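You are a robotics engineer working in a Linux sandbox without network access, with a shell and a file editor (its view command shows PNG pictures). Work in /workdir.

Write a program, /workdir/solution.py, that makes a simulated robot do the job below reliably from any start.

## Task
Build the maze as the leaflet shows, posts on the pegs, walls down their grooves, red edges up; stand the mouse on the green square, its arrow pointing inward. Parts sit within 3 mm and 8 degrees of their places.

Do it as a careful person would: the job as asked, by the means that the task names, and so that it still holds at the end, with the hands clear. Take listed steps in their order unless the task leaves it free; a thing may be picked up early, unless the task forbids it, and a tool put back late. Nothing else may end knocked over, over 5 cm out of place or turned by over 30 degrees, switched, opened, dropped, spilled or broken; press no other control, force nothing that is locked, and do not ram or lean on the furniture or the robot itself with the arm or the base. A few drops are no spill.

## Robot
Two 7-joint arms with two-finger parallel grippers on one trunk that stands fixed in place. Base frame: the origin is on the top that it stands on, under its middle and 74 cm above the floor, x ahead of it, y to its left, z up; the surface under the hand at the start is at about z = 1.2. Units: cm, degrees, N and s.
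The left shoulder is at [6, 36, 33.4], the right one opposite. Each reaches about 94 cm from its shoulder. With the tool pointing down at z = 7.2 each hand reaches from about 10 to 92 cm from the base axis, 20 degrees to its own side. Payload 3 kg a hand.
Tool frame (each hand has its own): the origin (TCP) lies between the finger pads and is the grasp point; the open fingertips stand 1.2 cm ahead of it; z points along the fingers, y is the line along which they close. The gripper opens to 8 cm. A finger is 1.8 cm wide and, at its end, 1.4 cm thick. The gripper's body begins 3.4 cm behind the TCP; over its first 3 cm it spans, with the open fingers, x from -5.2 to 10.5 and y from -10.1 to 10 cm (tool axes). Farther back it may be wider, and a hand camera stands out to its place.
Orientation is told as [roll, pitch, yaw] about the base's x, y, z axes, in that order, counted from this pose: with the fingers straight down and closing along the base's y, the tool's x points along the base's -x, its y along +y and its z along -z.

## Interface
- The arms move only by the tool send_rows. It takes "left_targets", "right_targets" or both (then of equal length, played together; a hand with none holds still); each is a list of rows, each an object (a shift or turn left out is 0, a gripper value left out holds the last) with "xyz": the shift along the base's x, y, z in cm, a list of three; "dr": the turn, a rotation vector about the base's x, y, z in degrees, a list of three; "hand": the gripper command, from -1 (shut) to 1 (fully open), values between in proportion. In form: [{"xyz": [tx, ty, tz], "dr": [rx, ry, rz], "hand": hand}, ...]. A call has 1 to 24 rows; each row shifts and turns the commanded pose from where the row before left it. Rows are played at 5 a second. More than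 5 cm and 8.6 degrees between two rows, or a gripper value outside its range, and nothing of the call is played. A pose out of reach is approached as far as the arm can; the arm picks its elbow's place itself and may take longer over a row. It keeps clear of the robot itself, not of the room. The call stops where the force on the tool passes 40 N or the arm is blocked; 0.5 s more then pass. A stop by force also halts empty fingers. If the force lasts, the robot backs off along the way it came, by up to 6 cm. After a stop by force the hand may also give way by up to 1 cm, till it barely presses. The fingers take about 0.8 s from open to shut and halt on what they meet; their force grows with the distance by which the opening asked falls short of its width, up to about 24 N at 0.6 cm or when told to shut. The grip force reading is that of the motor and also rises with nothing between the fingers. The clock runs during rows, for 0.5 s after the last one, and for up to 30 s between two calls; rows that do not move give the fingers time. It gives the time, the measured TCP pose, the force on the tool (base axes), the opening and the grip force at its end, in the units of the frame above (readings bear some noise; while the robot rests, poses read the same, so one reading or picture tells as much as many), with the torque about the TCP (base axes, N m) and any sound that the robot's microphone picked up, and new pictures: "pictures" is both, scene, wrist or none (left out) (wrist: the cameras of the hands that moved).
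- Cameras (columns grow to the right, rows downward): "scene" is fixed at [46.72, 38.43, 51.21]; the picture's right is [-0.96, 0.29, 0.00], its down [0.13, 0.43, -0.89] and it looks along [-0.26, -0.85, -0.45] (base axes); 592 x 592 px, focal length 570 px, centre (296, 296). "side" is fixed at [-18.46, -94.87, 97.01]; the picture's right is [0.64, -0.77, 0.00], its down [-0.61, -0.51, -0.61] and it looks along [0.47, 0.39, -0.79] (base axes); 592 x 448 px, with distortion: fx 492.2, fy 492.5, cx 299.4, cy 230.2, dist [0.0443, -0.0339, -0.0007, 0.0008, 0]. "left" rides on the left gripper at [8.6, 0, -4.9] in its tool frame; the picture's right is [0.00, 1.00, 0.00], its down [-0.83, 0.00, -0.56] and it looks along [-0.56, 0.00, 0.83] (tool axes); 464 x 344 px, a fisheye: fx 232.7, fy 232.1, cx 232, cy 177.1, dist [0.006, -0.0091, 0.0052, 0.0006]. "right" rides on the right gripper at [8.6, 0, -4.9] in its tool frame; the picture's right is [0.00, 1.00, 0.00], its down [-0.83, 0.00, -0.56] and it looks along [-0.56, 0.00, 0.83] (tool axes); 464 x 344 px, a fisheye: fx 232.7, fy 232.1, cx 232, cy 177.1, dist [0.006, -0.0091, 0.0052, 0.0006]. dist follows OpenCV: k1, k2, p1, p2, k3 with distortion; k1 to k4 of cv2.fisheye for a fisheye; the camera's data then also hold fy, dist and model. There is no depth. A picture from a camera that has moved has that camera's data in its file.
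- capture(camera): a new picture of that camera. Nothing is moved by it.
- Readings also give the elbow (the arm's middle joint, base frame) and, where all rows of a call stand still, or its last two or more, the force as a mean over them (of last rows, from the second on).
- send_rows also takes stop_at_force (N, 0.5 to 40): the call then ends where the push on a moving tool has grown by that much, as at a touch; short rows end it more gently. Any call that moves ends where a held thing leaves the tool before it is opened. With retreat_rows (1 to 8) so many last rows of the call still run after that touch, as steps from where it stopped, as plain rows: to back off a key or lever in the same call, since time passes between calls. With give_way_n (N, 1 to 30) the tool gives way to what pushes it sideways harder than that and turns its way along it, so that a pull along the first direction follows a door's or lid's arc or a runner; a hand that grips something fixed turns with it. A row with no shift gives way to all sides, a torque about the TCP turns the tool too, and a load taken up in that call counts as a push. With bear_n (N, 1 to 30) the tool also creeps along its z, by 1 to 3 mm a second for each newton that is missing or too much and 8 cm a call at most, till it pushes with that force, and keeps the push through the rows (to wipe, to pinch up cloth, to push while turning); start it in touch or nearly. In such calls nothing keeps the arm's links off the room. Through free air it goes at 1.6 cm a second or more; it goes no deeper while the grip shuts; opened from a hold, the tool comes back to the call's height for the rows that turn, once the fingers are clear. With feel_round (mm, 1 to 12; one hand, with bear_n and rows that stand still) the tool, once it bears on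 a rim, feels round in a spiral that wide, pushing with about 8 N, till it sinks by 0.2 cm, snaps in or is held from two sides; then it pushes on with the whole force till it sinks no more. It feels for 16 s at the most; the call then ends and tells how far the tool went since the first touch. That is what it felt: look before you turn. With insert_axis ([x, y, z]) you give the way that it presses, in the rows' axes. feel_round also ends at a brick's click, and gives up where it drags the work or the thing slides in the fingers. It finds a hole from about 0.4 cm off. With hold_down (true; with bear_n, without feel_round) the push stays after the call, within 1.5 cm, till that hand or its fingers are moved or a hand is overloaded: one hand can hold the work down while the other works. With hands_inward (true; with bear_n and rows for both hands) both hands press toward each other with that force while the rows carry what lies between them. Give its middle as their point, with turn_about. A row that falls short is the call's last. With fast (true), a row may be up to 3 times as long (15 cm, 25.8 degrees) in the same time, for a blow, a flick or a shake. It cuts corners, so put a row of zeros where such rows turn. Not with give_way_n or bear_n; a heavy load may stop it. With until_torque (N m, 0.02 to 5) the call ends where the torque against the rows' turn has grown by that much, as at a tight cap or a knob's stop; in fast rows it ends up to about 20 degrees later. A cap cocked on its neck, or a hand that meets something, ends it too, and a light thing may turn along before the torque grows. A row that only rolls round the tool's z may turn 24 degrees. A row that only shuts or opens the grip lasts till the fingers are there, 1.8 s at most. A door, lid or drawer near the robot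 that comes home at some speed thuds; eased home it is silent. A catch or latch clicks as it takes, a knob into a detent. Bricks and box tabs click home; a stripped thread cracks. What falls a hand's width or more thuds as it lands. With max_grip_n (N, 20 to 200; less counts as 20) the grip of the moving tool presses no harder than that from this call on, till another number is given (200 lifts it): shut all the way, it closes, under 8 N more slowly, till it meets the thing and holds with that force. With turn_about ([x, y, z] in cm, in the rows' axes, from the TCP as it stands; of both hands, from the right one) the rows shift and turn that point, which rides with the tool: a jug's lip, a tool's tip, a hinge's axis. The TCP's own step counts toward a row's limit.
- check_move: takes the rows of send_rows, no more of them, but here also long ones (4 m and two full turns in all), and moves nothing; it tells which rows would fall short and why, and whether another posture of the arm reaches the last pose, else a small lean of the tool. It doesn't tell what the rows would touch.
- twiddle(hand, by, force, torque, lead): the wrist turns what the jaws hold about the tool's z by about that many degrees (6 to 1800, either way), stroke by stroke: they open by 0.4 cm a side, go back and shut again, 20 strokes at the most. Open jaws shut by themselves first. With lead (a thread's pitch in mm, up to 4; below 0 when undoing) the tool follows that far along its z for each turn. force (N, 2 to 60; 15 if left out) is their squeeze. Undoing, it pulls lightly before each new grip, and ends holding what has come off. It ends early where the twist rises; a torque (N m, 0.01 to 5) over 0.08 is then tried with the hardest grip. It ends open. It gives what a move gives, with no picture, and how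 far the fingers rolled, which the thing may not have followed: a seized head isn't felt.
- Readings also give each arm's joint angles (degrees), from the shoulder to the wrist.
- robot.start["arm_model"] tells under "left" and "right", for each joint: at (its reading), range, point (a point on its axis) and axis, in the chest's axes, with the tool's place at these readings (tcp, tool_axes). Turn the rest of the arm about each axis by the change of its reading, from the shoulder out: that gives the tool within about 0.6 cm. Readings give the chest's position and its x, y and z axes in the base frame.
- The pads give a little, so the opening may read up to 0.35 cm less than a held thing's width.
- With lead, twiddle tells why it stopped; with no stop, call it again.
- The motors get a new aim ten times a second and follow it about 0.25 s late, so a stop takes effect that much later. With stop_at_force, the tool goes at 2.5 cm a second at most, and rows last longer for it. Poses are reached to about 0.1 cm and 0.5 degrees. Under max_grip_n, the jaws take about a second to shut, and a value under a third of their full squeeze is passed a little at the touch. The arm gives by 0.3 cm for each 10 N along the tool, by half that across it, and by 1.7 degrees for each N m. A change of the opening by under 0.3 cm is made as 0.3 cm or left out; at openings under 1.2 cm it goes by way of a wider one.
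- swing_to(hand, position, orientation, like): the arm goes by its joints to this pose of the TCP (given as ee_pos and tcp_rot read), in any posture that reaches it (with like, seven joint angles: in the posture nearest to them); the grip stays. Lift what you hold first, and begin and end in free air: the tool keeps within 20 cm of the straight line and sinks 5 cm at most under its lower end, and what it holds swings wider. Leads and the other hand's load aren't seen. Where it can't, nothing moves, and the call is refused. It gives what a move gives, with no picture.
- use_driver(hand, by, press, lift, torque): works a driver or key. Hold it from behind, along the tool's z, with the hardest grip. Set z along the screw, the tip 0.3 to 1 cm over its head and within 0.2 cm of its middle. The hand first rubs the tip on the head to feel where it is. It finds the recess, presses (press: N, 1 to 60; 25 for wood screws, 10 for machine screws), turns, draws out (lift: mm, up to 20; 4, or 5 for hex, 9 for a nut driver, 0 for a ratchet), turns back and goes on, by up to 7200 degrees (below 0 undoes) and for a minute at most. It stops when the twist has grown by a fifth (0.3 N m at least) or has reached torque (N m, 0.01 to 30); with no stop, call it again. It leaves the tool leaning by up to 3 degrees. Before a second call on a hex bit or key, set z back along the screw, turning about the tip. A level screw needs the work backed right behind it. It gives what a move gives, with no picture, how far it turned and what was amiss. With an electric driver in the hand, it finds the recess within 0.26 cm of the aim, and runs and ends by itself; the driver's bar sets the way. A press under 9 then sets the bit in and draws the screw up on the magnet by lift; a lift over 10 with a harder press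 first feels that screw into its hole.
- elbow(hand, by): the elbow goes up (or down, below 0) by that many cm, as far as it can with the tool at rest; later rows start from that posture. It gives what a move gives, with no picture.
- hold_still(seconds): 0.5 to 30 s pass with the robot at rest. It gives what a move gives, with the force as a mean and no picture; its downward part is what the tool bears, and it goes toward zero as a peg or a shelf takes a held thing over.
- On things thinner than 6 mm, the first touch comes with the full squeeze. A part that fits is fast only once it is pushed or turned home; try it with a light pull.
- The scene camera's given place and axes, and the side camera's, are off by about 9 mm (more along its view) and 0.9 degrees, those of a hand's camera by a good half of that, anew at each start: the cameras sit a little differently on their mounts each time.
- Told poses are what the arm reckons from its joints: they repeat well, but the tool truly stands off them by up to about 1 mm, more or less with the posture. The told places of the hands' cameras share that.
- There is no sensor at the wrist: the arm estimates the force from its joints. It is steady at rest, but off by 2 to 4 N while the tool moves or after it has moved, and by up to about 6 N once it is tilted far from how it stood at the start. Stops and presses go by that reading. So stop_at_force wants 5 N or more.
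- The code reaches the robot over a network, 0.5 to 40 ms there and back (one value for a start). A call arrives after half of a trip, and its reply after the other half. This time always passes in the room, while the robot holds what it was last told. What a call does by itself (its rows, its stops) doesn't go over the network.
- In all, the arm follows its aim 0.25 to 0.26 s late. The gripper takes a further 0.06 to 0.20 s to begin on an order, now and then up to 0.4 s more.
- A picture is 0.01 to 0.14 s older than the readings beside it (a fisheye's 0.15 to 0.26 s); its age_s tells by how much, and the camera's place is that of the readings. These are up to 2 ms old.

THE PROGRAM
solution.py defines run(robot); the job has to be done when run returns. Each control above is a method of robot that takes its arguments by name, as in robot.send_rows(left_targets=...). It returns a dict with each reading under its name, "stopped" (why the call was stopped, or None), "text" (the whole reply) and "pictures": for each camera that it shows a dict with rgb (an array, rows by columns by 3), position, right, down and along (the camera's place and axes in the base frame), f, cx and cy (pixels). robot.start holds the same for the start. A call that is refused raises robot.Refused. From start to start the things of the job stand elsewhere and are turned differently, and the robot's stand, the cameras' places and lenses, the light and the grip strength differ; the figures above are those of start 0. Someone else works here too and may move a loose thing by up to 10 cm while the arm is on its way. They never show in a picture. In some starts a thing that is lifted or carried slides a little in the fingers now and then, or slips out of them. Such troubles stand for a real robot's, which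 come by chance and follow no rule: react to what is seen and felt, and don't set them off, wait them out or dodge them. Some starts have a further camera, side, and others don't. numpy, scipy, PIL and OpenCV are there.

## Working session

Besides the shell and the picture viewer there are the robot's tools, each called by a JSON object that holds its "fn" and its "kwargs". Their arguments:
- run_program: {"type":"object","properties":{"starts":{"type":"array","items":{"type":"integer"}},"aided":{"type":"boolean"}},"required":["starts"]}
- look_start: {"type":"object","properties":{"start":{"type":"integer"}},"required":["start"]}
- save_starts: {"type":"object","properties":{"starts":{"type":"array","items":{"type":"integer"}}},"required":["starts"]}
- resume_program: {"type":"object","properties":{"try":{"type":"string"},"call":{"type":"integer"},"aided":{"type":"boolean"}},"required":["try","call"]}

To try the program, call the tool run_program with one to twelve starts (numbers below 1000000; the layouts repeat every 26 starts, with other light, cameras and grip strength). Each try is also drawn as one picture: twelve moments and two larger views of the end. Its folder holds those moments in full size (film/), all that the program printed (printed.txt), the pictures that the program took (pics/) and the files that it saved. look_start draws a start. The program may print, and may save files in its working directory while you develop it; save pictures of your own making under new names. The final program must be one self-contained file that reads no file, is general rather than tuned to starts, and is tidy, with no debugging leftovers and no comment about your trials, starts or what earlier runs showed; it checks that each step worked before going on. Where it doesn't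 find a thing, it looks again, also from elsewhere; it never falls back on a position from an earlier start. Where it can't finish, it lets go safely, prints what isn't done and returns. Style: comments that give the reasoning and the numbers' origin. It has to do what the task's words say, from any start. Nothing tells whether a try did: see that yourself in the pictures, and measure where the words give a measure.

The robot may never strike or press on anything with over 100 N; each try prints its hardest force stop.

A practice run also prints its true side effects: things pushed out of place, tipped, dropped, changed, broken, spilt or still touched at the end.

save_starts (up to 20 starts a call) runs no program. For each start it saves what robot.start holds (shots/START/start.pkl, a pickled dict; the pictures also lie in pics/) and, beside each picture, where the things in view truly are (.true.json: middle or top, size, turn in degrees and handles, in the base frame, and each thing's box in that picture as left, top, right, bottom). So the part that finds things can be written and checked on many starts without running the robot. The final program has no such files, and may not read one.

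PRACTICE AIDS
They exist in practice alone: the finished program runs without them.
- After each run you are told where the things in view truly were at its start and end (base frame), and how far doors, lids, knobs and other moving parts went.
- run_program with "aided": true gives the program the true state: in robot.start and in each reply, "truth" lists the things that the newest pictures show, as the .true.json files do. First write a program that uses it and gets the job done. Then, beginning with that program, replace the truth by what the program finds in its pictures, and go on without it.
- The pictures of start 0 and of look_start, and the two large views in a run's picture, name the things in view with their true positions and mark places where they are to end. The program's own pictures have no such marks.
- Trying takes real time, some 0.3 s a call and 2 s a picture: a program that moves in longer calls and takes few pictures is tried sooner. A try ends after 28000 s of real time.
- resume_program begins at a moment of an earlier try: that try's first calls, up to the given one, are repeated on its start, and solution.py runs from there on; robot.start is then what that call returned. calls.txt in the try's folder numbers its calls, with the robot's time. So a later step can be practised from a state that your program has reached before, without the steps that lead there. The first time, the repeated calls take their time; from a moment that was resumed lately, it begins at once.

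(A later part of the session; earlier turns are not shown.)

```bash
cd /workdir && cat src/40_arm.py && cat dev/x16.py && grep -n "off_feet\|FOOT_GUARD" src/*.py
```

```text
# ---------------------------------------------------------------------------
# An arm: its joints, its shape and its moves
# ---------------------------------------------------------------------------

class Failed(Exception):
    """A step did not work; the text says which."""


class Stuck(Failed):
    """No step is possible with what is known."""


class Slipped(Exception):
    """A part has left the fingers at this pose."""

    def __init__(self, kind, frame):
        super().__init__(f'a {kind} slipped out of the fingers')
        self.kind, self.frame = kind, frame


class Held:
    """A part in a hand that stands at tool in the part's frame: the grip, the opening that the
    fingers read on it, and its pose in the tool's frame, both as expected and as last seen."""

    def __init__(self, grip, width, tool):
        self.kind, self.grip, self.width = grip.kind, grip, width
        self.expected = self.frame = inv(tool)
        self.slid = False
        self.offers = 0  # how often it was held out to the other hand


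def about(axis, angles):
    """Rotation matrices about y or z for an array of angles in radians."""
    cos, sin, zero = np.cos(angles), np.sin(angles), np.zeros_like(angles)
    rows = ([cos, -sin, zero, sin, cos, zero, zero, zero, zero + 1] if axis == 'z' else
            [cos, zero, sin, zero, zero + 1, zero, -sin, zero, cos])
    return np.stack(rows, -1).reshape(-1, 3, 3)


def balls(xs, ys, zs, radius, more=0):
    """Rows of x, y, z, the true radius, and the radius that the robot keeps off its own body."""
    return [(x, y, z, radius, radius + more) for x in xs for y in ys for z in zs]


# The right hand in the tool's frame, from pictures of one hand by the other;
# what the robot adds was felt out with check_move.
BULK = np.array(
    balls((0,), np.linspace(-8, 8, 7), (-5.7, -8.6), 2.3, 0.6)                        # the body
    + balls((-5.1,), (-1.2, 1.2), (-4.7, -7.8), 0.4, 0.5)                             # the box on its back
    + balls((9.3,), (0,), (-6.2,), 2.4) + balls((5.5,), (0,), (-7.6,), 1.2)           # the camera on its stalk
    + balls((0,), (0,), (-13.5, -19, -23), 4.6, 0.3)                                  # the wrist
    + balls((0,), (-6.3,), (-13.5,), 2.6, 0.3))
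HAND = np.vstack([
    BULK,
    balls((-5.1, -3.5), (-1.2, 0, 1.2), (-4.7, -6.25), 0.4),       # that box's faces, too close for a wall to pass
    balls((-1.9, 1.9), np.linspace(-9.7, 9.7, 11), (-3.8,), 0.4),  # the body's lower edges
    balls((-1.9, 1.9), (-9.7, 9.7), (-6,), 0.75, 0.2),             # its ends
    balls((-1, 1), (-9.7, 9.7), (-11,), 0, 0.6)])                  # the corners over them

# Either hand as boxes, 0.6 cm larger than life: body, back, camera and wrist.
HAND_BOXES = [((-2.9, -10.7, -11.5), (2.9, 10.7, -2.8)), ((-6.1, -2.2, -8.8), (0, 2.2, -3.7)),
              ((0, -3, -9.4), (12.3, 3, -3.2)), ((-5.2, -5.2, -28), (5.2, 5.2, -8.5)),
              ((-3.2, -9.5, -17), (3.2, 9.5, -10))]


@functools.lru_cache(256)
def hand_balls(opening):
    """The right hand with its fingers."""
    result = []
    for sign in (1, -1):
        for z, thick in ((1.0, 0.2), (1.0, 1.2), (0.2, 0.2), (0.2, 1.2), (-0.6, 0.2), (-0.6, 1.2),
                         (-1.6, 1.8), (-2.6, 2.35)):
            result += balls((-0.7, 0, 0.7), (sign * (opening / 2 + thick),), (z,), 0.2, 0.7)
    return np.vstack([HAND, result])


def hands_apart(first, second):
    """The gap between two hands, each given as (the tool's pose, opening)."""
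    gaps = []
    for (tool, opening), (other, other_opening) in ((first, second), (second, first)):
        boxes = Boxes(finger_boxes(tool, opening) + [(tool, *box) for box in HAND_BOXES])
        shape = hand_balls(other_opening)
        gaps.append((boxes.distance(apply(other, shape[:, :3])) - shape[:, 3]).min())
    return min(gaps)


def part_balls(kind, frame):
    """A held part as balls; frame is its pose in the tool's frame."""
    (half_x, half_y), radius = HALF[kind], 0.3
    result = np.array(balls(np.linspace(radius - half_x, half_x - radius, 2 + int(half_x)),
                            (radius - half_y, half_y - radius), (radius, TALL[kind] - radius), radius))
    result[:, :3] = apply(frame, result[:, :3])
    return result


class Arm:
    # Link lengths, as robot.start['arm_model'] tells them: shoulder to elbow, the
    # elbow's offset, elbow to wrist, the wrist's offset, wrist to TCP.
    UPPER, CROOK, FORE, OFFSET, HAND_LENGTH = 31.6, 8.25, 38.4, 8.8, 20.7
    # The balls of links(): wrist (2), forearm (4), elbow (3), upper arm (2), shoulder (2).
    LINK_RADII = np.array([4.8, 4.5, 3.5, 3.5, 6, 6, 5.7, 5.7, 5.7, 6, 6, 5.8, 5.8])

    def __init__(self, robot, side):
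        self.robot, self.side, self.reading = robot, side, robot.hold_still(seconds=0.5)
        model = robot.start['arm_model'][side]
        self.shoulder = np.add(robot.start['chest position'], model['point'][0])
        self.range = np.array(model['range'])
        # The left arm is the right one's mirror image, so it counts its joints 1, 3, 5 and 7 the other way round.
        self.mirror = np.array([1, np.sign(model['axis'][0][2]), 1])
        self.sense = np.where(np.arange(7) % 2, 1, self.mirror[1])
        self.told_mount = inv(self.tool) @ camera_pose(self.picture())
        self.mount = self.told_mount  # until the camera is calibrated
        self.held = None

    # -- readings --

    @property
    def tool(self):
        return (pose(place=self.reading[self.side + '_ee_pos'])
                @ turn('xyz', self.reading[self.side + '_tcp_rot']) @ DOWN)

    @property
    def joints(self):
        return np.array(self.reading[self.side + '_joint angles'])

    @property
    def opening(self):
        return self.reading[self.side + '_grip_width']

    @property
    def blocked(self):
        """Whether the last call ended because a link met something."""
        return 'blocked' in (self.reading['stopped'] or '')

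    def read(self, reading):
        self.reading = reading
        if self.held and self.opening < self.held.width - 0.5:
            log('SLIPPED', self) #DEV
            # Only fingers that shut all the way are empty; they may also have slid to a narrower place.
            held, self.held = self.held, None
            self.jaws(0)
            if self.opening < 0.2:
                raise Slipped(held.kind, self.tool @ held.frame)
            held.width, held.slid, self.held = self.opening, True, held
            raise Failed(f'the {held.kind} has shifted in the fingers')

    def hand(self, opening):
        """The hand and its fingers as balls."""
        return hand_balls(opening) * (*self.mirror, 1, 1)

    def shape(self):
        """The same as they are now, with what they hold."""
        held = [part_balls(self.held.kind, self.held.frame)] if self.held else []
        return np.vstack([self.hand(self.opening)] + held)

    # -- kinematics --

    def chain(self, postures):
        """For rows of joint angles: how five links are turned, where elbow and wrist are, and the tool's poses."""
        q = np.radians(np.atleast_2d(postures) * self.sense).T
        root = about('z', q[0])
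        upper = root @ about('y', q[1]) @ about('z', q[2])
        fore = upper @ about('y', q[3])
        wrist = fore @ about('z', q[4])
        hand = wrist @ about('y', q[5])
        elbow = self.shoulder + upper @ [self.CROOK, 0, self.UPPER]
        centre = elbow + fore @ [-self.CROOK, 0, self.FORE]
        tools = np.tile(np.eye(4), (q.shape[1], 1, 1))
        tools[:, :3, :3] = hand @ about('z', q[6])
        tools[:, :3, 3] = centre + hand @ [-self.OFFSET, 0, self.HAND_LENGTH]
        return root, upper, fore, wrist, hand, elbow, centre, tools

    def links(self, postures):
        """For rows of joint angles: the tool's poses and the middles of the links' balls."""
        root, upper, _, wrist, _, elbow, centre, tools = self.chain(postures)
        middles = ([centre + wrist @ (at * self.mirror)
                    for at in ([0, 0, 0], [0, 7, 0], [0, 8, -9], [0, 6, -16], [0, 0, -24], [0, 0, -32])]
                   + [elbow + upper @ [0, y, 0] for y in (0, -5.5, 5.5)]
                   + [self.shoulder + upper @ [0, 0, z] for z in (22, 12)]
                   + [self.shoulder + root @ [0, y, 0] for y in (-7, 7)])
        return tools, np.stack(middles, 1)

    def freedom(self, postures):
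        """The Jacobian's least singular value, in m and radians. Under about 0.05 the
        joints have to race for a small move, and the robot refuses to carry things."""
        root, upper, fore, wrist, hand, elbow, centre, tools = self.chain(postures)
        axes = np.stack([root @ Z, root @ Y, upper @ Z, upper @ Y, fore @ Z, wrist @ Y, hand @ Z], 1)
        tcp = tools[:, :3, 3]
        levers = np.stack([tcp - point for point in [self.shoulder] * 3 + [elbow, centre, centre, tcp]], 1)
        jacobian = np.concatenate([np.cross(axes, levers) / 100, axes], -1)
        return np.sqrt(np.abs(np.linalg.eigvalsh(jacobian.transpose(0, 2, 1) @ jacobian)[:, 0]))

    def postures(self, tool):
        """All postures that reach a pose, one for each degree of joint 7 and each branch."""
        q7 = np.radians(np.arange(*self.range[6]) * self.sense[6])
        hand = tool[:3, :3] @ about('z', -q7)
        back = (self.shoulder - tool[:3, 3]) @ hand + [-self.OFFSET, 0, self.HAND_LENGTH]
        upper, fore = np.hypot(self.CROOK, self.UPPER), np.hypot(self.CROOK, self.FORE)
        found = []
        with np.errstate(invalid='ignore'):
            # The distance from wrist to shoulder sets the elbow, its direction joints 5 and 6.
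            q4 = (np.arccos((norm(back) ** 2 - upper ** 2 - fore ** 2) / (2 * upper * fore))
                  + np.arctan2(self.CROOK, self.UPPER) + np.arctan2(self.CROOK, self.FORE))
            seen = -(about('y', -q4) @ [self.CROOK, 0, self.UPPER] + [-self.CROOK, 0, self.FORE])
            lean = np.arcsin(-back[:, 1] / seen[:, 0])
            for q5, side in itertools.product((lean, np.pi - lean), (1, -1)):
                q6 = np.arctan2(seen[:, 0] * np.cos(q5), seen[:, 2]) - np.arctan2(back[:, 0], back[:, 2])
                rest = hand @ about('y', -q6) @ about('z', -q5) @ about('y', -q4)
                found.append(np.c_[np.arctan2(side * rest[:, 1, 2], side * rest[:, 0, 2]),
                                   side * np.arccos(rest[:, 2, 2]),
                                   np.arctan2(side * rest[:, 2, 1], -side * rest[:, 2, 0]), q4, q5, q6, q7])
            found = np.degrees(np.vstack(found)) * self.sense
            found[:, :6] = (found[:, :6] + 180) % 360 - 180
            # The elbow is straight at 27 degrees.
            return found[(self.play(found).min(1) > 1.5) & (found[:, 3] > 35)]

    def play(self, postures):
        """How far each joint is from its ends."""
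        return np.minimum(postures - self.range[:, 0], self.range[:, 1] - postures)

    # -- moves --

    def rows_to(self, target, stride):
        """Rows along the straight line from the measured pose to target."""
        tool = self.tool
        way, swing = target[:3, 3] - tool[:3, 3], untwist(target @ inv(tool))[3:]
        count = int(np.ceil(max(norm(way) / stride, norm(swing) / min(8, 5 * stride), 1)))
        return [{'xyz': (way / count).tolist(), 'dr': (swing / count).tolist()}] * count

    def play_rows(self, rows, **options):
        """Tells whether all rows were played."""
        for first in range(0, len(rows), 24):
            try:
                self.read(self.robot.send_rows(**{self.side + '_targets': rows[first:first + 24]}, **options))
            except self.robot.Refused as refusal:
                raise Failed(f'a move of the {self.side} arm was refused: {refusal}')
            log('rows', self) #DEV
            if self.reading['stopped']:
                return False
        return True

    def can_reach(self, target):
        """Whether the robot itself finds the straight move to a pose clear."""
        row = {'xyz': (target[:3, 3] - self.tool[:3, 3]).tolist(), 'dr': untwist(target @ inv(self.tool))[3:].tolist()}
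        text = self.robot.check_move(**{self.side + '_targets': [row]})['text']
        if 'short' in text: note('check_move:', text, self.joints.round().tolist(), target[:3, 3].round(1)) #DEV
        return 'short' not in text

    def move(self, target, stride=2.0, **options):
        """A straight move; tells whether it got there."""
        return (self.play_rows(self.rows_to(target, stride), **options)
                and norm(self.tool[:3, 3] - target[:3, 3]) < 0.5)

    def settle(self, target):
        """Moves on till the readings meet target as well as the joints' friction lets them."""
        for _ in range(3):
            if norm(self.tool[:3, 3] - target[:3, 3]) < 0.05 and angle_between(self.tool, target) < 0.35:
                break
            if not self.move(target, 1.0, stop_at_force=10):
                raise Failed('the hand was held up where it should be free')

    def rise(self, height):
        """Straight up till the TCP is this high."""
        for _ in range(3):
            if self.tool[2, 3] < height - 0.5:
                self.move(shift(z=height - self.tool[2, 3]) @ self.tool, 1.5)

    def swing(self, posture, halvings=3):
        """Goes by the joints to a posture; tells whether it got there. The robot takes
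        the halves of many a swing that it refuses whole, and the shortest as straight moves."""
        tool = self.links(posture)[0][0]
        angles = Rotation.from_matrix((tool @ DOWN)[:3, :3]).as_euler('xyz', degrees=True)
        try:
            self.read(self.robot.swing_to(hand=self.side, position=tool[:3, 3].tolist(),
                                          orientation=angles.tolist(), like=list(map(float, posture))))
        except self.robot.Refused:
            note('REFUSED swing', self.side, self.joints.round().tolist(), np.round(posture).tolist(), tool[:3, 3].round(1), angles.round(), halvings) #DEV
            if halvings:
                return self.swing((self.joints + posture) / 2, halvings - 1) and self.swing(posture, halvings - 1)
            if not (self.can_reach(tool) and self.move(tool)):
                return False
        log('swing(%d)' % np.abs(posture - self.joints).max(), self) #DEV
        if self.reading['stopped'] or norm(self.tool[:3, 3] - tool[:3, 3]) > 1:
            raise Failed(f'the {self.side} arm was stopped in a swing: {self.reading["stopped"]}')
        # The arm has a say in where its elbow goes; from a quite different posture, the planned way on is void.
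        return np.abs(posture - self.joints).max() < 35

    def jaws(self, opening):
        self.play_rows([{'hand': float(np.clip(opening / 4 - 1, -1, 1))}])

    def picture(self):
        return self.robot.capture(camera=self.side)['pictures'][self.side]

    def look(self):
        """A picture at rest: it is up to 0.26 s old, and the arm follows its aim as late."""
        self.read(self.robot.hold_still(seconds=0.5))
        picture = self.picture()
        view = View(picture, camera_pose(picture) @ inv(self.told_mount), self.mount, self.opening)
        keep(view, picture, self) #DEV
        return view


def run(robot):
    B = Builder(robot); room = B.room
    arm = B.locate_board(); B.calibrate(arm); B.locate_leaflet(arm); B.search()
    arm = B.arms[0]
    foot = room.feet[0]
    grip = upright_grip('wall', 3.6, 48)
    space = B.space(arm)
    ways = [(B.way_to_part(space, p, grip), p) for p in room.loose if p.kind == 'wall']
    way, part = min(ways, key=lambda w: w[0].cost)
    B.fetch(Move(0, part, way, grip))
    B.sight_held(arm, arm.look())
    for az in (20, 0, -25, 45):
        for yaw in (0, 20, -20, 40, -40, -60, 60):
            def frame(d, h):
                return shift(*foot, h) @ turn('z', az) @ shift(d) @ turn('z', yaw) @ shift(4.25)
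            space = B.space(arm)
            ws = [Way(space, frame(d, 0.3), inv(arm.held.frame), 1.0) for d in (11.2, 8.6)]
            if max(w.cost for w in ws) < np.inf:
                break
        else:
            print('az', az, 'no way'); continue
        try:
            B.go(arm, ws[0].postures)
            out = []
            for h in (6.5, 4.0, 2.8, 1.8, 1.0, 0.3):
                arm.move(frame(11.2, h) @ inv(arm.held.frame), 1.0, stop_at_force=8)
                arm.play_rows(arm.rows_to(frame(8.6, h) @ inv(arm.held.frame), 0.13), stop_at_force=6)
                st = (arm.reading['stopped'] or '')[30:70]
                f = arm.tool @ arm.held.frame
                d = room.off_feet(apply(f, CLOUD['wall'][np.abs(CLOUD['wall'][:, 1]) < 0.2])) + FOOT_GUARD
                F = arm.reading['right_wrist_force']
                arm.move(frame(11.2, h) @ inv(arm.held.frame), 1.0, stop_at_force=8)
                old = arm.held.frame; B.sight_held(arm, arm.look())
                print('az', az, 'yaw', yaw, 'h', h, 'd %.2f' % d, F, st, untwist(inv(old) @ arm.held.frame).round(1)[[0, 2, 4]])
            arm.rise(ALOFT + 1)
        except (Failed, Slipped) as e:
            print('az', az, e)
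            if not arm.held: return
            arm.rise(ALOFT + 1)
src/50_room.py:14:FOOT_GUARD = 9.0          # a standing part that is forced nearer to the foot's middle wedges fast under its bulge
src/50_room.py:103:    def off_feet(self, points):
src/50_room.py:105:        return norm(points[..., None, :2] - self.feet).min() - FOOT_GUARD
src/70_survey.py:236:                    and (room.on_table(point) or room.on_board(point)) and room.off_feet(point) > -0.5):
src/70_survey.py:263:                         if (room.on_table(point) or room.on_board(point)) and room.off_feet(point) > 0])
src/80_plan.py:187:            turns = [angle for angle in turns if self.room.off_feet(apply(part.frame @ turn('z', angle), swung)) > 0.3]
src/80_plan.py:263:            return min(around.distance(points + slide).min(), room.off_feet(points + slide) - 0.3)
src/80_plan.py:342:        spots = [(min(things.distance(spot[:3, 3] + Z), self.room.off_feet(spot[:3, 3])), spot)
```

```bash
cd /workdir && cat src/70_survey.py && cat dev/dry.py dev/rev.sh && ls runs | tail -8 && ls runs/049*
```

```text
# ---------------------------------------------------------------------------
# Getting to know the bench
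# ---------------------------------------------------------------------------

ALOFT = FLOOR + HEIGHT + 4  # a hand that is not at work on the table stays this high
LOOK_DOWN = pose(np.array([Y, X, -Z]).T)  # a camera that looks straight down, as it does from an unturned hand


class Surveyor:
    """Moves the arms about and keeps the room's picture up to date."""

    def __init__(self, robot):
        self.arms = [Arm(robot, 'right'), Arm(robot, 'left')]
        self.room = Room(self.arms)
        self.sightings = []  # (arm, its tool's pose, the board's pose in its camera's frame)
        self.hints = []      # places where a part was last, before it fell or vanished

    def other(self, arm):
        return self.arms[arm is self.arms[0]]

    def space(self, arm, without=()):
        """The arm's free space once the other arm is parked."""
        return Space(self.room, arm, self.room.parked(self.other(arm)), without)

    def travel(self, arm, postures):
        """Swings to the nearest of these postures that there is a way to."""
        space = Space(self.room, arm, self.other(arm).joints)
        goals = sorted(postures, key=lambda goal: norm(goal - arm.joints))
        for attempt in range(6):
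            # The robot may refuse a leg that seems clear: then another goal is tried, and a roundabout way.
            freedom = 0.05 if arm.held and attempt < 4 else 0
            goal, detour = goals[5 * attempt % len(goals)], attempt // 2 % 2 * attempt
            way = space.route(arm.joints, goal, arm.shape(), detour, freedom)
            if way and all(map(arm.swing, way)):
                return
        raise Failed(f'no clear way for the {arm.side} arm')

    def is_parked(self, arm):
        return np.abs(arm.joints - self.room.parked(arm)).max() < 12

    def park(self, arm):
        if not self.is_parked(arm):
            self.travel(arm, [self.room.parked(arm)])

    def go(self, arm, postures):
        self.park(self.other(arm))
        self.travel(arm, postures)

    def outlooks(self, arm, point, distance, headings=range(0, 360, 30), leans=(0, 17, 34)):
        """The ways to look down at a point, as (cost, the tool's pose, postures), best first."""
        space, found = self.space(arm), []
        for heading, lean in itertools.product(headings, leans):
            tool = flat(*point[:2], heading) @ turn('y', -lean) @ shift(z=distance) @ LOOK_DOWN @ inv(arm.mount)
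            cost, postures = space.descent([tool], arm.shape(), least=ALOFT)
            if cost < np.inf:
                found.append((cost + lean / 30 + norm(postures - arm.joints).min() / 100, tool, postures))
        return sorted(found, key=lambda option: option[0])

    def look_from(self, arm, postures):
        if arm.held is None and arm.opening > 4:
            arm.jaws(2)  # open fingers hide more
        self.go(arm, postures)
        return arm.look()

    # -- the board and the cameras --

    def locate_board(self):
        """Looks along the bench till the board shows."""
        for arm in self.arms:
            # Up and back is away from the leaflet and the wall behind it, wherever they are.
            x, _, z = arm.tool[:3, 3]
            arm.move(shift(x=min(50 - x, 0), z=max(38 - z, 0)) @ arm.tool, 4)
        right, left = self.arms
        for arm, y in ((right, -25), (right, -45), (right, 0), (left, 25), (left, 0)):
            for _, _, postures in self.outlooks(arm, (BOARD_AHEAD, y), 48)[:1]:
                with contextlib.suppress(Failed):
                    view = self.look_from(arm, postures)
                    self.room.board = find_board(view)
                if self.room.board is not None:
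                    self.record(arm, view, self.room.board)
                    return arm
        raise Failed('the board is not to be seen')

    def record(self, arm, view, board):
        """Takes in a sighting of the board and works out anew where the board is and how the cameras sit."""
        self.sightings.append((arm, view.tool, inv(view.camera) @ board))
        guess = self.room.board

        def unpack(x):
            return (flat(guess[0, 3] + x[0], guess[1, 3] + x[1], yaw_of(guess) + x[2]),
                    {each: each.told_mount @ twist(six) for each, six in zip(self.arms, x[3:].reshape(2, 6))})

        def misses(x):
            # Told poses agree to about 0.04 cm and 0.1 degrees; a mount is off by about 0.6 cm and 0.6 degrees.
            found, mounts = unpack(x)
            return np.concatenate([untwist(inv(found) @ tool @ mounts[each] @ seen) / np.repeat([0.04, 0.1], 3)
                                   for each, tool, seen in self.sightings] + [x[3:] / 0.6])

        start = np.concatenate([np.zeros(3)] + [untwist(inv(each.told_mount) @ each.mount) for each in self.arms])
        result = least_squares(misses, start, loss='soft_l1', f_scale=2)
        self.room.board, mounts = unpack(result.x)
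        note('adjust', untwist(self.room.board).round(3), result.x[3:].round(3), result.fun[-18:-12].round(1)) #DEV
        for each in self.arms:
            each.mount = mounts[each]
        view.mount = arm.mount

    def calibrated(self, arm):
        return sum(each is arm for each, _, _ in self.sightings) >= 3

    def calibrate(self, arm):
        """Three sightings of the board with the hand turned well apart fix a camera's mount."""
        tried = [tool for each, tool, _ in self.sightings if each is arm]
        while not self.calibrated(arm):
            middle = self.room.board[:2, 3]
            nearer = (arm.shoulder[:2] - middle) * max(1 - 65 / norm(arm.shoulder[:2] - middle), 0)
            leans = (17, 34) if tried else (0, 17)
            options = [(tool, postures) for _, tool, postures in self.outlooks(arm, middle + nearer, 32, leans=leans)
                       if all(norm(untwist(inv(old) @ tool)[3:]) > 55 for old in tried)]
            if not options:
                raise Failed(f'the {arm.side} camera cannot be calibrated')
            tried.append(options[0][0])
            with contextlib.suppress(Failed):
                view = self.look_from(arm, options[0][1])
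                board = find_board(view)
                if board is None:
                    board = self.sight_board(arm, view, reach=6)
                if board is not None:
                    self.record(arm, view, board)

    def sight_board(self, arm, view, reach=3, near=np.eye(4)):
        """The board's pose as this picture shows it, best around a place on the board; or None."""
        blockers = self.room.blockers(arm) + self.room.things()[1:]
        spread = np.repeat([0.1, 0.15], 3) * reach / 3
        frame, share = fit([view], moved(BOARD_EDGES, inv(near)), self.room.board @ near,
                           spread, (reach, 3, 2, 2), blockers)
        note('sight board', round(share, 2), untwist(inv(self.room.board @ near) @ frame).round(3)) #DEV
        return frame @ inv(near) if share > 0.55 else None

    def locate_leaflet(self, arm):
        point = self.room.board[:2, 3] + (12, 0)
        for _, _, postures in self.outlooks(arm, point, 40, headings=(0, -20, 20), leans=(34,)):
            with contextlib.suppress(Failed):
                view = self.look_from(arm, postures)
                board = self.sight_board(arm, view)
                if board is not None:
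                    self.record(arm, view, board)
                self.room.leaflet = find_leaflet(view, self.room.board)
            if self.room.leaflet is not None:
                return

    # -- the loose parts --

    def observe(self, arm, view):
        """Brings the list of standing loose parts up to date with a picture."""
        room, eye, blockers = self.room, view.camera[:3, 3], self.room.blockers(arm)
        built = Boxes(box_of(slot[0], room.board @ seat(slot)) for slot in RIM + room.built)

        def steep(point):  # the steeper the view, the better it tells a place
            return norm(point[:2] - eye[:2]) < 1.5 * eye[2]

        def free_floor(point):
            return steep(point) and room.on_board(point) and built.distance(point + Z) > 0.7

        found = find_standing(view, 0, lambda point: steep(point) and room.on_table(point), blockers, room.caps())
        if self.missing():
            found += find_standing(view, FLOOR, free_floor, blockers, room.caps())
        unseen = [part for part in room.loose if part.standing]
        for kind, frame in found:
            distance = norm(frame[:3, 3] - eye)
            # Two parts cannot overlap, so a wall that does is the known one, shifted along its length.
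            known = [part for part in unseen if part.kind == kind and (
                apart(part.frame, frame) < 1.5
                or Boxes(solids(kind, frame)).distance(apply(part.frame, CLOUD[kind])).min() < -0.4)]
            if not known:
                room.loose.append(Loose(kind, frame, distance))
                note('new', kind, frame[:3, 3].round(1), round(yaw_of(frame))) #DEV
                continue
            part = known[0]
            unseen.remove(part)
            if distance < part.seen_from + 5 or apart(part.frame, frame) > distance / 40:
                part.frame, part.seen_from = nearest_alike(kind, frame, part.frame), distance
        for part in unseen:
            # Even in a glare its top keeps a tint of over 10.
            marks = apply(part.frame, [(BLOCK_AT * (part.kind == 'mouse'), y, TALL[part.kind]) for y in (-0.5, 0, 0.5)])
            if (steep(part.middle)
                    and view.shows(outline(part.kind, part.frame), blockers + room.things([part])[1:]).all()
                    and view.sample(view.tint, view.project(marks)[None]).max() < 10):
                self.lose(part)

    def lose(self, part):
        note('gone', part.kind, part.middle.round(1)) #DEV
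        self.room.loose.remove(part)
        self.hints.append(part.middle)

    def missing(self):
        """How many of the parts still needed are not known to be anywhere."""
        needed = [slot[0] for step in LEAFLET for slot in step if slot not in self.room.built]
        known = [part.kind for part in self.room.loose] + [arm.held.kind for arm in self.arms if arm.held]
        return sum(max(needed.count(kind) - known.count(kind), 0) for kind in HALF)

    def handicap(self, arm):
        """What it costs to get an arm ready."""
        return 0.6 * (not self.is_parked(self.other(arm))) + 0.8 * (not self.calibrated(arm))

    def looks_at(self, point, distance):
        """Pictures of a point from above, the handiest first, each from well off the others; as (arm, view)."""
        options = [(cost + self.handicap(arm), arm, tool, postures) for arm in self.arms
                   for cost, tool, postures in self.outlooks(arm, point, distance)]
        eyes, faults = [], 0
        for _, arm, tool, postures in sorted(options, key=lambda option: option[0]):
            eye = (tool @ arm.mount)[:3, 3]
            if faults < 3 and all(norm(eye - other) > 0.4 * distance for other in eyes):
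                eyes.append(eye)
                try:
                    self.calibrate(arm)
                    view = self.look_from(arm, postures)
                except Failed:
                    faults += 1
                    continue
                board = self.sight_board(arm, view) if distance > 35 else None
                if board is not None:
                    self.record(arm, view, board)
                self.observe(arm, view)
                yield arm, view

    def oddities(self, view, blockers):
        """The places on the bench where a picture shows something unknown of a part's size, the largest first."""
        room, eye = self.room, view.camera[:3, 3]
        signs = strange(view, room.things()[1:] + blockers)
        found = []
        for frame, length, width in view.patches(np.kron(signs > 0, np.ones((2, 2))), FLOOR + 0.6):
            point = frame[:3, 3] + (FLOOR + 0.6) * Z
            if (0.6 < width < 9 and 1.2 < length < 16 and norm(point[:2] - eye[:2]) < eye[2]
                    and (room.on_table(point) or room.on_board(point)) and room.off_feet(point) > -0.5):
                found.append((length * width, point))
        return [point for _, point in sorted(found, key=lambda each: -each[0])]

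    def inspect(self, point):
        """Finds out what lies at a place, from up to four sides."""
        views = []
        for arm, view in itertools.islice(self.looks_at(point, 21), 4):
            if not views:
                near = [odd for odd in self.oddities(view, self.room.blockers(arm)) if norm(odd - point) < 5]
                if not near or not self.missing():
                    return
                point = near[0]
            views.append(view)
        if len(views) > 1:
            dump('fallen', views, point, self.room.floor(point), self.room.things(), self.room.fixtures()) #DEV
            found = find_fallen(views, point, self.room.floor(point), self.room.things(), self.room.fixtures())
            if found:
                self.room.loose.append(Loose(*found))

    def search(self):
        """Looks over the bench till all parts are found: at the hints, to either side of the board, and then
        wherever least has shown so far. Where there are hints, it also follows up what may be a fallen part."""
        room = self.room
        hints, self.hints, inspected = self.hints, [], []
        grid = apply(room.board, list(itertools.product(range(-32, 33, 4), range(-56, 57, 4), [TALL['mouse']])))
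        grid = np.array([point for point in grid
                         if (room.on_table(point) or room.on_board(point)) and room.off_feet(point) > 0])
        places = [(point, 30) for point in hints] + [(apply(room.board, side * Y), 42) for side in (-33, 33)]
        doubt = np.ones(len(grid))
        for point, distance in places + [(None, 36)] * 6 + [(None, 28)] * 20:
            if not self.missing():
                break
            if point is None:
                near = norm(grid[:, None] - grid) < distance / 3
                best = np.argmax(near @ doubt)
                point = grid[best]
                doubt[near[best]] *= 0.6  # or a place that cannot be seen would be chosen for ever
            for arm, view in itertools.islice(self.looks_at(point, distance), 1):
                # The nearer a place that shows, the less likely a part is overlooked there.
                blockers, ranges = room.blockers(arm), norm(grid - view.camera[:3, 3])
                doubt *= np.where(view.shows(grid, blockers + room.things()), np.minimum(ranges / 60, 1) ** 3, 1)
                note('search', point.round(), distance, 'missing', self.missing(), 'doubt', doubt.sum().round(1)) #DEV
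                if hints:
                    self.follow_up(view, blockers, inspected)
        self.hints = []

    def follow_up(self, view, blockers, inspected):
        """Inspects a picture's oddities, each twice at the most: one patch may be two parts that touch."""
        def visits(point):
            return sum(norm(point - old) < 2 for old in inspected)

        for _ in range(3):
            point = min(self.oddities(view, blockers), key=visits, default=None) if self.missing() else None
            if point is not None and visits(point) < 2:
                inspected.append(point)
                self.inspect(point)
import sys; sys.path.insert(0,'dev')
from feas import *
LEAF={}
try: LEAF=eval(open('dev/leaf.txt').read())
except Exception: pass
def setup(i):
    P=world(i); room=P.room
    last=[P.arms[0]]; P.last=last; P.handicap=lambda arm: 0.3*(arm is not last[0])
    for arm in P.arms: arm.reading=dict(arm.reading); arm.reading[arm.side+'_joint angles']=list(room.parked(arm))
    if i in LEAF: room.leaflet=room.board@flat(*LEAF[i])
    else:
        ys=[(inv(room.board)@p.frame)[1,3] for p in room.loose if (inv(room.board)@p.frame)[0,3]>17]
        room.leaflet=room.board@shift(18,min([0]+[y-25 for y in ys if y>0])+max([0]+[y+25 for y in ys if y<0]))
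    return P
if __name__=='__main__':
  for i in map(int,sys.argv[1:]):
    P=setup(i); room=P.room; t0=time.time(); n=0
    try:
      for step in LEAFLET:
        for slot in P.order(step):
            for k in range(5):
                c=next((m for m in P.moves(slot) if m.part),None)
                if c is None: raise Failed('none')
                n+=1; arm=P.last[0]=c.fetch.arm
                room.loose.remove(c.part); to=None
                if c.grip is None:
                    print(i,slot,'PUSH' if c.beside else 'DRAG',arm.side,c.part.kind,c.part.frame[:2,3].round(1),c.stroke.round(1),untwist(c.fetch.end@DOWN).round(1),'%.1f'%c.cost,flush=True)
                    room.loose.append(Loose(c.part.kind,pose(place=c.stroke*(1-0.7*c.beside/norm(c.stroke)))@c.part.frame)); continue
                if not c.bring:
                    arm.held=Held(c.grip,c.grip.width,c.grip.holding); to=P.staging(arm,np.eye(4),slot); arm.held=None
                    room.loose.append(Loose(c.part.kind,to.frame))
                if c.cost>5.5 or not c.bring or slot[0]=="mouse" and c.cost>1.6: print(i,slot,arm.side,c.part.kind,c.part.frame[:2,3].round(1),c.grip.name,'%.1f'%c.cost,'direct short %.1f'%c.bring.short if c.bring else 'relay %s'%to.frame[:2,3].round(),flush=True)
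                if c.bring: room.built.append(slot); break
            else: raise Failed('loop')
    except Failed as e: print(i,slot,'FAILED',e,[(p.kind,p.frame[:2,3].round(1)) for p in room.loose if p.kind==slot[0]])
    print(i,'carries',n,'cpu %.0f'%(time.time()-t0),flush=True)
#!/bin/bash
grep -E "FAULT|LOSS|# gone|NO PLAN|# fallen|SLID|Traceback|DRAG|PUSH|was blocked|STOP.*(40|blocked)" runs/$1*/log.txt | sed "s/runs\/$1_start//; s/\/log.txt//; s/array//g" | cut -c1-160
grep -h "result ('mouse" runs/$1*/log.txt | sed 's/.*\[/[/' | cut -c1-20 | tr '\n' ' '; echo
for d in runs/$1*; do echo -n "${d##*start}:$(grep -c '# search' $d/log.txt) "; done; echo
048_start500017
048_start500018
048_start500021
048_start500023
049_start500016
049_start500017
050_start9
051_start9
runs/049_start500016:
calls.txt
film
film.png
log.txt
pics
printed.txt
solution.py
v001.pkl
v002.pkl
v003.pkl
v004.pkl
v005.pkl
v006.pkl
v007.pkl
v008.pkl
v009.pkl
v010.pkl
v011.pkl
v012.pkl
v013.pkl
v014.pkl
v015.pkl
v016.pkl
v017.pkl
v018.pkl
v019.pkl
v020.pkl
v021.pkl
v022.pkl
v023.pkl
v024.pkl
v025.pkl
v026.pkl
v027.pkl
v028.pkl
v029.pkl
v030.pkl
v031.pkl
v032.pkl
v033.pkl
v034.pkl
v035.pkl
v036.pkl
v037.pkl
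v038.pkl
v039.pkl
v040.pkl
v041.pkl
v042.pkl
v043.pkl
v044.pkl
v045.pkl
v046.pkl
v047.pkl
v048.pkl
v049.pkl
v050.pkl
v051.pkl
v052.pkl
v053.pkl
v054.pkl
v055.pkl
v056.pkl
v057.pkl
v058.pkl
v059.pkl
v060.pkl
v061.pkl
v062.pkl
v063.pkl
v064.pkl
v065.pkl
v066.pkl
v067.pkl
v068.pkl
v069.pkl
v070.pkl
v071.pkl
v072.pkl
v073.pkl
v074.pkl
v075.pkl
v076.pkl
v077.pkl
v078.pkl
v079.pkl
v080.pkl
v081.pkl
v082.pkl
v083.pkl
v084.pkl
v085.pkl
v086.pkl
v087.pkl
v088.pkl
v089.pkl
v090.pkl
v091.pkl
v092.pkl
v093.pkl
v094.pkl
v095.pkl
v096.pkl
v097.pkl
v098.pkl
watchdog.txt

runs/049_start500017:
calls.txt
film
film.png
log.txt
pics
printed.txt
solution.py
v001.pkl
v002.pkl
v003.pkl
v004.pkl
v005.pkl
v006.pkl
v007.pkl
v008.pkl
v009.pkl
v010.pkl
v011.pkl
v012.pkl
v013.pkl
v014.pkl
v015.pkl
v016.pkl
v017.pkl
v018.pkl
v019.pkl
v020.pkl
v021.pkl
v022.pkl
v023.pkl
v024.pkl
v025.pkl
v026.pkl
v027.pkl
v028.pkl
v029.pkl
v030.pkl
v031.pkl
v032.pkl
v033.pkl
v034.pkl
v035.pkl
v036.pkl
v037.pkl
v038.pkl
v039.pkl
v040.pkl
v041.pkl
v042.pkl
v043.pkl
v044.pkl
v045.pkl
v046.pkl
v047.pkl
v048.pkl
v049.pkl
v050.pkl
v051.pkl
v052.pkl
v053.pkl
v054.pkl
v055.pkl
v056.pkl
v057.pkl
v058.pkl
v059.pkl
v060.pkl
v061.pkl
v062.pkl
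v063.pkl
v064.pkl
v065.pkl
v066.pkl
v067.pkl
v068.pkl
v069.pkl
v070.pkl
v071.pkl
v072.pkl
v073.pkl
v074.pkl
v075.pkl
v076.pkl
v077.pkl
v078.pkl
v079.pkl
v080.pkl
v081.pkl
v082.pkl
v083.pkl
v084.pkl
v085.pkl
v086.pkl
v087.pkl
v088.pkl
v089.pkl
v090.pkl
v091.pkl
v092.pkl
v093.pkl
v094.pkl
v095.pkl
v096.pkl
v097.pkl
v098.pkl
v099.pkl
v100.pkl
v101.pkl
v102.pkl
v103.pkl
v104.pkl
v105.pkl
v106.pkl
v107.pkl
v108.pkl
v109.pkl
v110.pkl
v111.pkl
v112.pkl
v113.pkl
watchdog.txt
```

```bash
cd /workdir && grep -nE "PLAN|FAULT|LOSS|gone|STOP|NO PLAN" runs/049_start500017/log.txt | cut -c1-230 | head -70; sed -n 1,30p src/60_sight.py | head -5; grep -n "def outline" -A8 src/*.py
```

```text
155:  # PLAN ('post', (1, 1)) right post [34.1 32.1  1.8] ([0.0, 0.0, 2.8], [0.0, 1.0, 0.0], 0, 0, 0) 0.53 direct short 0.0
189:  # PLAN ('post', (3, 1)) right post [ 39.6 -37.8   1.8] ([0.0, 0.0, 2.8], [0.0, 1.0, 0.0], 0, 0, 0) 0.72 direct short 0.0
213:    131.4 r rows [31.56, -8.25, 4.02] [0.0, -0.2, -179.8] F[-1.0, -1.9, 0.5] w1.57 g33.3 j[44, 15, 2, 158, -4, 7, -130] STOP stopped in row 4 (right hand): the force on the tool changed by as much as was asked; the commanded p
220:  # PLAN ('post', (2, 1)) right post [ 39.3 -32.2   1.8] ([0.0, 0.0, 2.8], [0.0, 1.0, 0.0], 0, 0, 0) 0.69 direct short 0.0
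244:    160.0 r rows [31.63, 1.5, 4.04] [0.2, 0.1, 90.1] F[-0.5, -1.2, 1.5] w1.57 g34.0 j[54, 21, 1, 144, -1, 15, -34] STOP stopped in row 4 (right hand): the force on the tool changed by as much as was asked; the commanded pose n
251:  # PLAN ('post', (1, 2)) right post [29.7 35.4  1.8] ([0.0, 0.0, 2.8], [0.0, 1.0, 0.0], -10, 0, 0) 0.99 direct short 0.0
271:    185.5 r rows [41.19, 11.13, 6.15] [0.2, -9.7, -179.7] F[-1.1, -2.5, 3.0] w1.57 g33.5 j[0, 54, 55, 110, -47, 52, -101] STOP stopped in row 6 (right hand): the force on the tool changed by as much as was asked; the commanded
273:    190.2 r rows [41.18, 10.99, 4.04] [0.1, -9.7, -179.7] F[-0.5, -1.1, 2.5] w1.57 g33.9 j[1, 56, 53, 110, -48, 50, -101] STOP stopped in row 1 (right hand): it sank and bears again, or is held from two sides; the commanded po
285:  # PLAN ('post', (3, 2)) left post [48.5 37.   1.8] ([0.0, 0.0, 2.8], [0.0, 1.0, 0.0], 0, 0, 0) 0.98 direct short 0.0
320:  # PLAN ('post', (2, 2)) left post [ 16.8 -30.8   1.8] ([1.1, 0.0, 3.0], [0.0, 1.0, 0.0], 60, 0, 0) 3.35 relay
342:    273.2 l rows [45.51, 45.4, 3.04] [0.1, 59.7, 0.1] F[1.3, 1.5, 1.5] w1.53 g34.2 j[-15, 44, 6, 107, -12, 89, -1] STOP stopped in row 13 (left hand): the force on the tool changed by as much as was asked; the commanded pose n
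347:  # PLAN ('post', (2, 2)) left post [44.4 45.3  1.8] ([0.0, 0.0, 2.8], [0.0, 1.0, 0.0], 0, 0, 0) 0.4 direct short 0.0
380:  # PLAN ('wall', (2, 1), (2, 2)) left wall [ 45.6 -27.2   1.8] ([0.0, 0.0, 2.8], [0.0, 1.0, 0.0], 0, 0, 0) 0.35 direct short 0.0
404:    336.1 l rows [36.52, 1.29, 4.02] [-0.1, -0.4, -0.1] F[-0.6, 0.2, -0.2] w0.94 g34.4 j[21, 24, 22, 142, -32, 18, 72] STOP stopped in row 3 (left hand): the force on the tool changed by as much as was asked; the commanded pos
411:  # PLAN ('wall', (2, 2), (3, 2)) left wall [ 31.2 -26.6   1.8] ([0.0, 0.0, 2.8], [0.0, 1.0, 0.0], 0, 0, 0) 0.38 direct short 0.0
442:  # PLAN ('wall', (3, 2), (3, 3)) left wall [47.  28.5  1.8] ([0.0, 0.0, 2.8], [0.0, 1.0, 0.0], 0, 0, 0) 0.38 direct short 0.0
474:  # PLAN ('wall', (1, 0), (1, 1)) right wall [ 52.3 -37.8   1.8] ([0.0, 0.0, 2.8], [0.0, 1.0, 0.0], 0, 0, 0) 0.98 direct short 0.0
500:    434.5 r rows [26.88, 10.99, 4.03] [0.1, 0.3, -179.8] F[0.3, -1.9, 1.9] w0.94 g33.5 j[27, 34, 34, 130, -43, 28, -84] STOP stopped in row 3 (right hand): the force on the tool changed by as much as was asked; the commanded p
507:  # PLAN ('wall', (3, 1), (4, 1)) right wall [39.3 33.8  1.8] ([0.0, 0.0, 2.8], [0.0, 1.0, 0.0], 0, 0, 0) 0.65 direct short 0.0
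528:    464.7 r rows [31.63, -13.06, 3.99] [0.0, 0.3, 89.7] F[0.9, -0.9, 0.8] w0.94 g34.2 j[38, 12, 2, 164, -8, 4, -42] STOP stopped in row 3 (right hand): the force on the tool changed by as much as was asked; the commanded pose 
535:  # PLAN ('wall', (1, 1), (1, 2)) right wall [11.  13.2  1.8] ([0.0, 0.0, 2.8], [0.0, 1.0, 0.0], 0, 0, 0) 0.75 direct short 0.0
565:  # PLAN ('wall', (3, 0), (4, 0)) left wall [ 12.1 -16.8   1.8] ([0.0, 0.0, 2.8], [0.0, 1.0, 0.0], -10, 0, 0) 1.56 direct short 0.0
591:    538.4 l rows [21.96, -12.86, 3.99] [0.1, -9.9, 89.5] F[-0.6, -0.2, 0.7] w0.94 g34.1 j[19, 47, 53, 122, -55, 52, -162] STOP stopped in row 4 (left hand): the force on the tool changed by as much as was asked; the commanded 
598:  # PLAN ('wall', (1, 0), (2, 0)) left wall [57.1 27.9  1.8] ([0.0, 0.0, 2.8], [0.0, 1.0, 0.0], 12, 0, 0) 1.58 direct short 0.0
630:    586.3 l rows [22.02, 6.3, 4.07] [0.4, 12.1, -89.6] F[0.0, -0.1, 1.5] w0.94 g33.7 j[37, 13, 21, 157, -30, 23, -2] STOP stopped in row 3 (left hand): the force on the tool changed by as much as was asked; the commanded pose 
637:  # PLAN ('wall', (2, 0), (3, 0)) right wall [16.6 28.4  1.8] ([-3.0, 0.0, 2.8], [0.0, 1.0, 0.0], -22, 2, 15) 4.34 relay
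649:    620.3 r rows [15.86, 25.23, 3.87] [1.7, -21.3, 91.2] F[-1.4, -1.9, -0.1] w0.93 g34.1 j[64, 39, 13, 122, -18, 0, 0] STOP stopped in row 4 (right hand): the force on the tool passed its limit at 40 N (the readings are from a
650:    621.5 r rows [15.78, 25.11, 5.15] [1.1, -20.6, 91.3] F[0.6, -3.7, 2.5] w0.89 g34.4 j[64, 37, 13, 123, -18, 2, 0] STOP stopped in row 4 (right hand): the force on the tool passed its limit at 40 N (the readings are from aft
651:    622.5 r SLIPPED [15.72, 25.08, 8.7] [1.1, -20.7, 91.3] F[0.2, -2.2, 0.0] w0.0 g27.0 j[62, 32, 16, 125, -17, 5, -1] STOP stopped in row 3 (right hand): the held thing left the tool; the commanded pose is now the measured on
653:  # LOSS a wall slipped out of the fingers [15.6 28.   5.8 -0.3  1.9 91.7]
660:  # PLAN ('wall', (2, 0), (3, 0)) right wall [15.6 28.4  1.8] ([-3.9, 0.0, 2.8], [0.0, 1.0, 0.0], -22, 0, 0) 3.39 relay
669:    642.0 r rows [15.7, 24.28, 3.76] [-0.3, -20.8, 91.0] F[1.3, -1.9, -1.2] w0.93 g33.6 j[70, 37, 8, 124, -16, -1, 0] STOP stopped in row 4 (right hand): the force on the tool passed its limit at 40 N (the readings are from af
670:    643.1 r SLIPPED [15.68, 24.12, 5.2] [-0.8, -20.3, 90.7] F[1.6, -1.2, 8.1] w0.0 g26.3 j[70, 35, 8, 125, -16, 0, 1] STOP stopped in row 4 (right hand): the force on the tool passed its limit at 40 N (the readings are from af
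672:  # LOSS a wall slipped out of the fingers [15.7 27.9  2.3 -2.1  1.  90.4]
679:  # PLAN ('wall', (2, 0), (3, 0)) left wall [15.5 28.4  1.8] ([-3.0, 0.0, 2.8], [0.0, 1.0, 0.0], -22, 0, 0) 5.92 relay
692:    676.8 l SLIPPED [15.64, 25.2, 8.33] [0.2, -21.9, 89.9] F[-0.3, -0.2, -1.9] w0.0 g26.6 j[36, 18, 36, 161, 146, -30, 16] STOP stopped in row 5 (left hand): the held thing left the tool; the commanded pose is now the measured
694:  # LOSS a wall slipped out of the fingers [15.6 28.2  5.6  0.1  0.1 90. ]
705:  # PLAN ('wall', (2, 0), (3, 0)) left wall [15.3 28.8  1.8] ([-3.9, 0.0, 2.8], [0.0, 1.0, 0.0], -22, 0, 0) 9.32 relay
718:    717.6 l rows [15.47, 24.29, 3.45] [-1.0, -21.3, 90.0] F[-2.0, -0.7, -3.5] w0.94 g33.7 j[54, 27, 24, 159, 136, -23, 32] STOP stopped in row 3 (left hand): the force on the tool passed its limit at 40 N (the readings are fro
719:    718.7 l SLIPPED [15.42, 24.27, 8.05] [-0.8, -21.1, 89.7] F[-1.4, 0.2, -1.3] w0.0 g26.4 j[41, 18, 34, 160, 146, -30, 18] STOP stopped in row 4 (left hand): the held thing left the tool; the commanded pose is now the measure
721:  # LOSS a wall slipped out of the fingers [15.5 28.1  5.2 -1.3 -0.  89.4]
731:  # PLAN ('wall', (2, 0), (3, 0)) right wall [15.3 28.7  1.8] ([-3.9, 0.0, 2.8], [0.0, 1.0, 0.0], -22, 0, 0) 6.91 relay
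740:    749.4 r rows [15.3, 24.29, 3.65] [-1.3, -21.2, 89.2] F[0.4, -4.6, -0.4] w0.93 g33.2 j[75, 37, 4, 125, -12, -3, 1] STOP stopped in row 4 (right hand): the force on the tool passed its limit at 40 N (the readings are from af
741:    750.5 r SLIPPED [15.21, 24.33, 8.4] [-1.1, -21.2, 89.2] F[0.1, -4.7, 0.9] w0.0 g26.6 j[72, 30, 7, 127, -12, 2, 0] STOP stopped in row 4 (right hand): the held thing left the tool; the commanded pose is now the measured one
743:  # LOSS a wall slipped out of the fingers [15.4 28.2  5.6 -1.4 -0.2 88.8]
750:  # PLAN ('wall', (2, 0), (3, 0)) right wall [15.3 28.8  1.8] ('DRAG', array([ -0.7, -12. ,   0. ]), array([15.2, 25.2,  5.1,  1.2, 40. , -3.3])) 0.96 relay
756:  # gone wall [15.3 28.8  1.8]
757:    795.3 r rows [15.17, 25.23, 5.47] [-0.1, 40.0, -3.6] F[-0.2, -3.3, 3.2] w0.0 g26.1 j[38, 51, 38, 103, 12, 48, 63] STOP stopped in row 6 (right hand): the force on the tool changed by as much as was asked; the commanded pos
766:  # PLAN ('wall', (2, 0), (3, 0)) left wall [15.4 28.4  1.8] ([4.4, 0.0, 2.9], [0.0, 1.0, 0.0], 48, 0, -12) 6.08 relay
778:    833.6 l SLIPPED [14.58, 22.17, 6.35] [-0.2, 48.1, -103.6] F[0.1, 0.1, -0.3] w0.0 g26.3 j[25, 9, 47, 167, -34, 57, 3] STOP stopped in row 4 (left hand): the held thing left the tool; the commanded pose is now the measured o
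780:  # LOSS a wall slipped out of the fingers [ 1.560e+01  2.650e+01  3.500e+00  1.000e-01  3.000e-01 -1.035e+02]
787:  # PLAN ('wall', (2, 0), (3, 0)) right wall [15.3 28.4  1.8] ([4.4, 0.0, 2.9], [0.0, 1.0, 0.0], 48, 0, -15) 7.31 relay
799:    866.1 r SLIPPED [14.25, 22.14, 6.12] [-0.1, 48.1, -107.6] F[1.0, -4.0, 1.3] w0.0 g26.1 j[39, 40, 40, 124, -150, 31, -46] STOP stopped in row 4 (right hand): the held thing left the tool; the commanded pose is now the measu
801:  # LOSS a wall slipped out of the fingers [ 1.560e+01  2.640e+01  3.300e+00  1.000e-01  2.000e-01 -1.075e+02]
812:  # PLAN ('wall', (2, 0), (3, 0)) left wall [15.3 28.4  1.8] ([4.4, 0.0, 2.9], [0.0, 1.0, 0.0], 48, 0, -12) 8.43 relay
821:    900.7 l SLIPPED [14.65, 22.19, 6.15] [-0.3, 47.9, -104.1] F[-0.7, 0.0, -0.3] w0.0 g26.1 j[27, 10, 45, 167, -34, 56, 3] STOP stopped in row 4 (left hand): the held thing left the tool; the commanded pose is now the measured
823:  # LOSS a wall slipped out of the fingers [ 1.57e+01  2.64e+01  3.30e+00 -2.00e-01  1.00e-01 -1.04e+02]
830:  # PLAN ('wall', (2, 0), (3, 0)) right wall [15.3 28.4  1.8] ([4.4, 0.0, 2.9], [0.0, 1.0, 0.0], 48, 0, -15) 10.36 relay
842:    932.5 r SLIPPED [14.47, 22.22, 6.17] [0.2, 48.1, -106.5] F[-0.5, -3.0, 1.6] w0.0 g26.4 j[38, 40, 40, 124, -150, 30, -46] STOP stopped in row 4 (right hand): the held thing left the tool; the commanded pose is now the measu
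844:  # LOSS a wall slipped out of the fingers [ 1.570e+01  2.650e+01  3.300e+00  2.000e-01 -1.000e-01 -1.065e+02]
854:  # PLAN ('wall', (2, 0), (3, 0)) left wall [15.4 28.3  1.8] ([-3.9, 0.0, 2.8], [0.0, 1.0, 0.0], -22, 0, 0) 9.03 relay
861:  # FAULT the wall cannot be taken as planned
862:  # PLAN ('wall', (2, 0), (3, 0)) left wall [15.4 28.5  1.8] ('DRAG', array([ -0.4, -12. ,   0. ]), array([ 15.5,  26.2,   5.1,  26.9,  44.9, -57.7])) 2.83 relay
868:  # gone wall [15.4 28.5  1.8]
869:    1005.9 l rows [15.49, 26.15, 5.15] [0.2, 50.0, -61.6] F[0.4, -0.4, 0.8] w0.0 g26.5 j[19, 12, 30, 167, -17, 54, 6] STOP stopped in row 7 (left hand): the force on the tool changed by as much as was asked; the commanded pose
878:  # PLAN ('wall', (2, 0), (3, 0)) right wall [15.3 28.4  1.8] ('DRAG', array([ -2.7, -11.7,   0. ]), array([ 15.3,  24.7,   5.1,   4.5,  39.8, -12.4])) 3.52 relay
886:  # gone wall [15.3 28.4  1.8]
887:    1064.5 r rows [15.28, 24.79, 5.11] [0.1, 40.1, -13.0] F[-1.2, -2.1, 2.5] w0.0 g26.8 j[47, 45, 28, 107, 32, 42, 57] STOP stopped in row 9 (right hand): the force on the tool changed by as much as was asked; the commanded po
896:  # PLAN ('wall', (2, 0), (3, 0)) right wall [15.4 28.4  1.8] ('DRAG', array([ -0.4, -12. ,   0. ]), array([ 15.5,  26.1,   5.1,  27. ,  44.9, -57.9])) 2.47 relay
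902:  # gone wall [15.4 28.4  1.8]


# ---------------------------------------------------------------------------
# Finding things in a picture
# ---------------------------------------------------------------------------
src/60_sight.py:42:def outline(kind, frame, margin=0.0):
src/60_sight.py-43-    """Points round the top of a part."""
src/60_sight.py-44-    half_x, half_y = np.add(HALF[kind], margin)
src/60_sight.py-45-    return apply(frame, [(x * half_x, y * half_y, TALL[kind]) for x in (-1, -0.5, 0, 0.5, 1) for y in (-1, 1)])
src/60_sight.py-46-
src/60_sight.py-47-
src/60_sight.py-48-def guess_standing(view, reds, floor):
src/60_sight.py-49-    """Red patches of a cap's size, and red marks beside a blue patch, as (kind, poses to try)."""
src/60_sight.py-50-    noses = [frame for frame, length, width in view.patches(view.blues, floor + 0.5) if 1.5 < width and length < 8]
```

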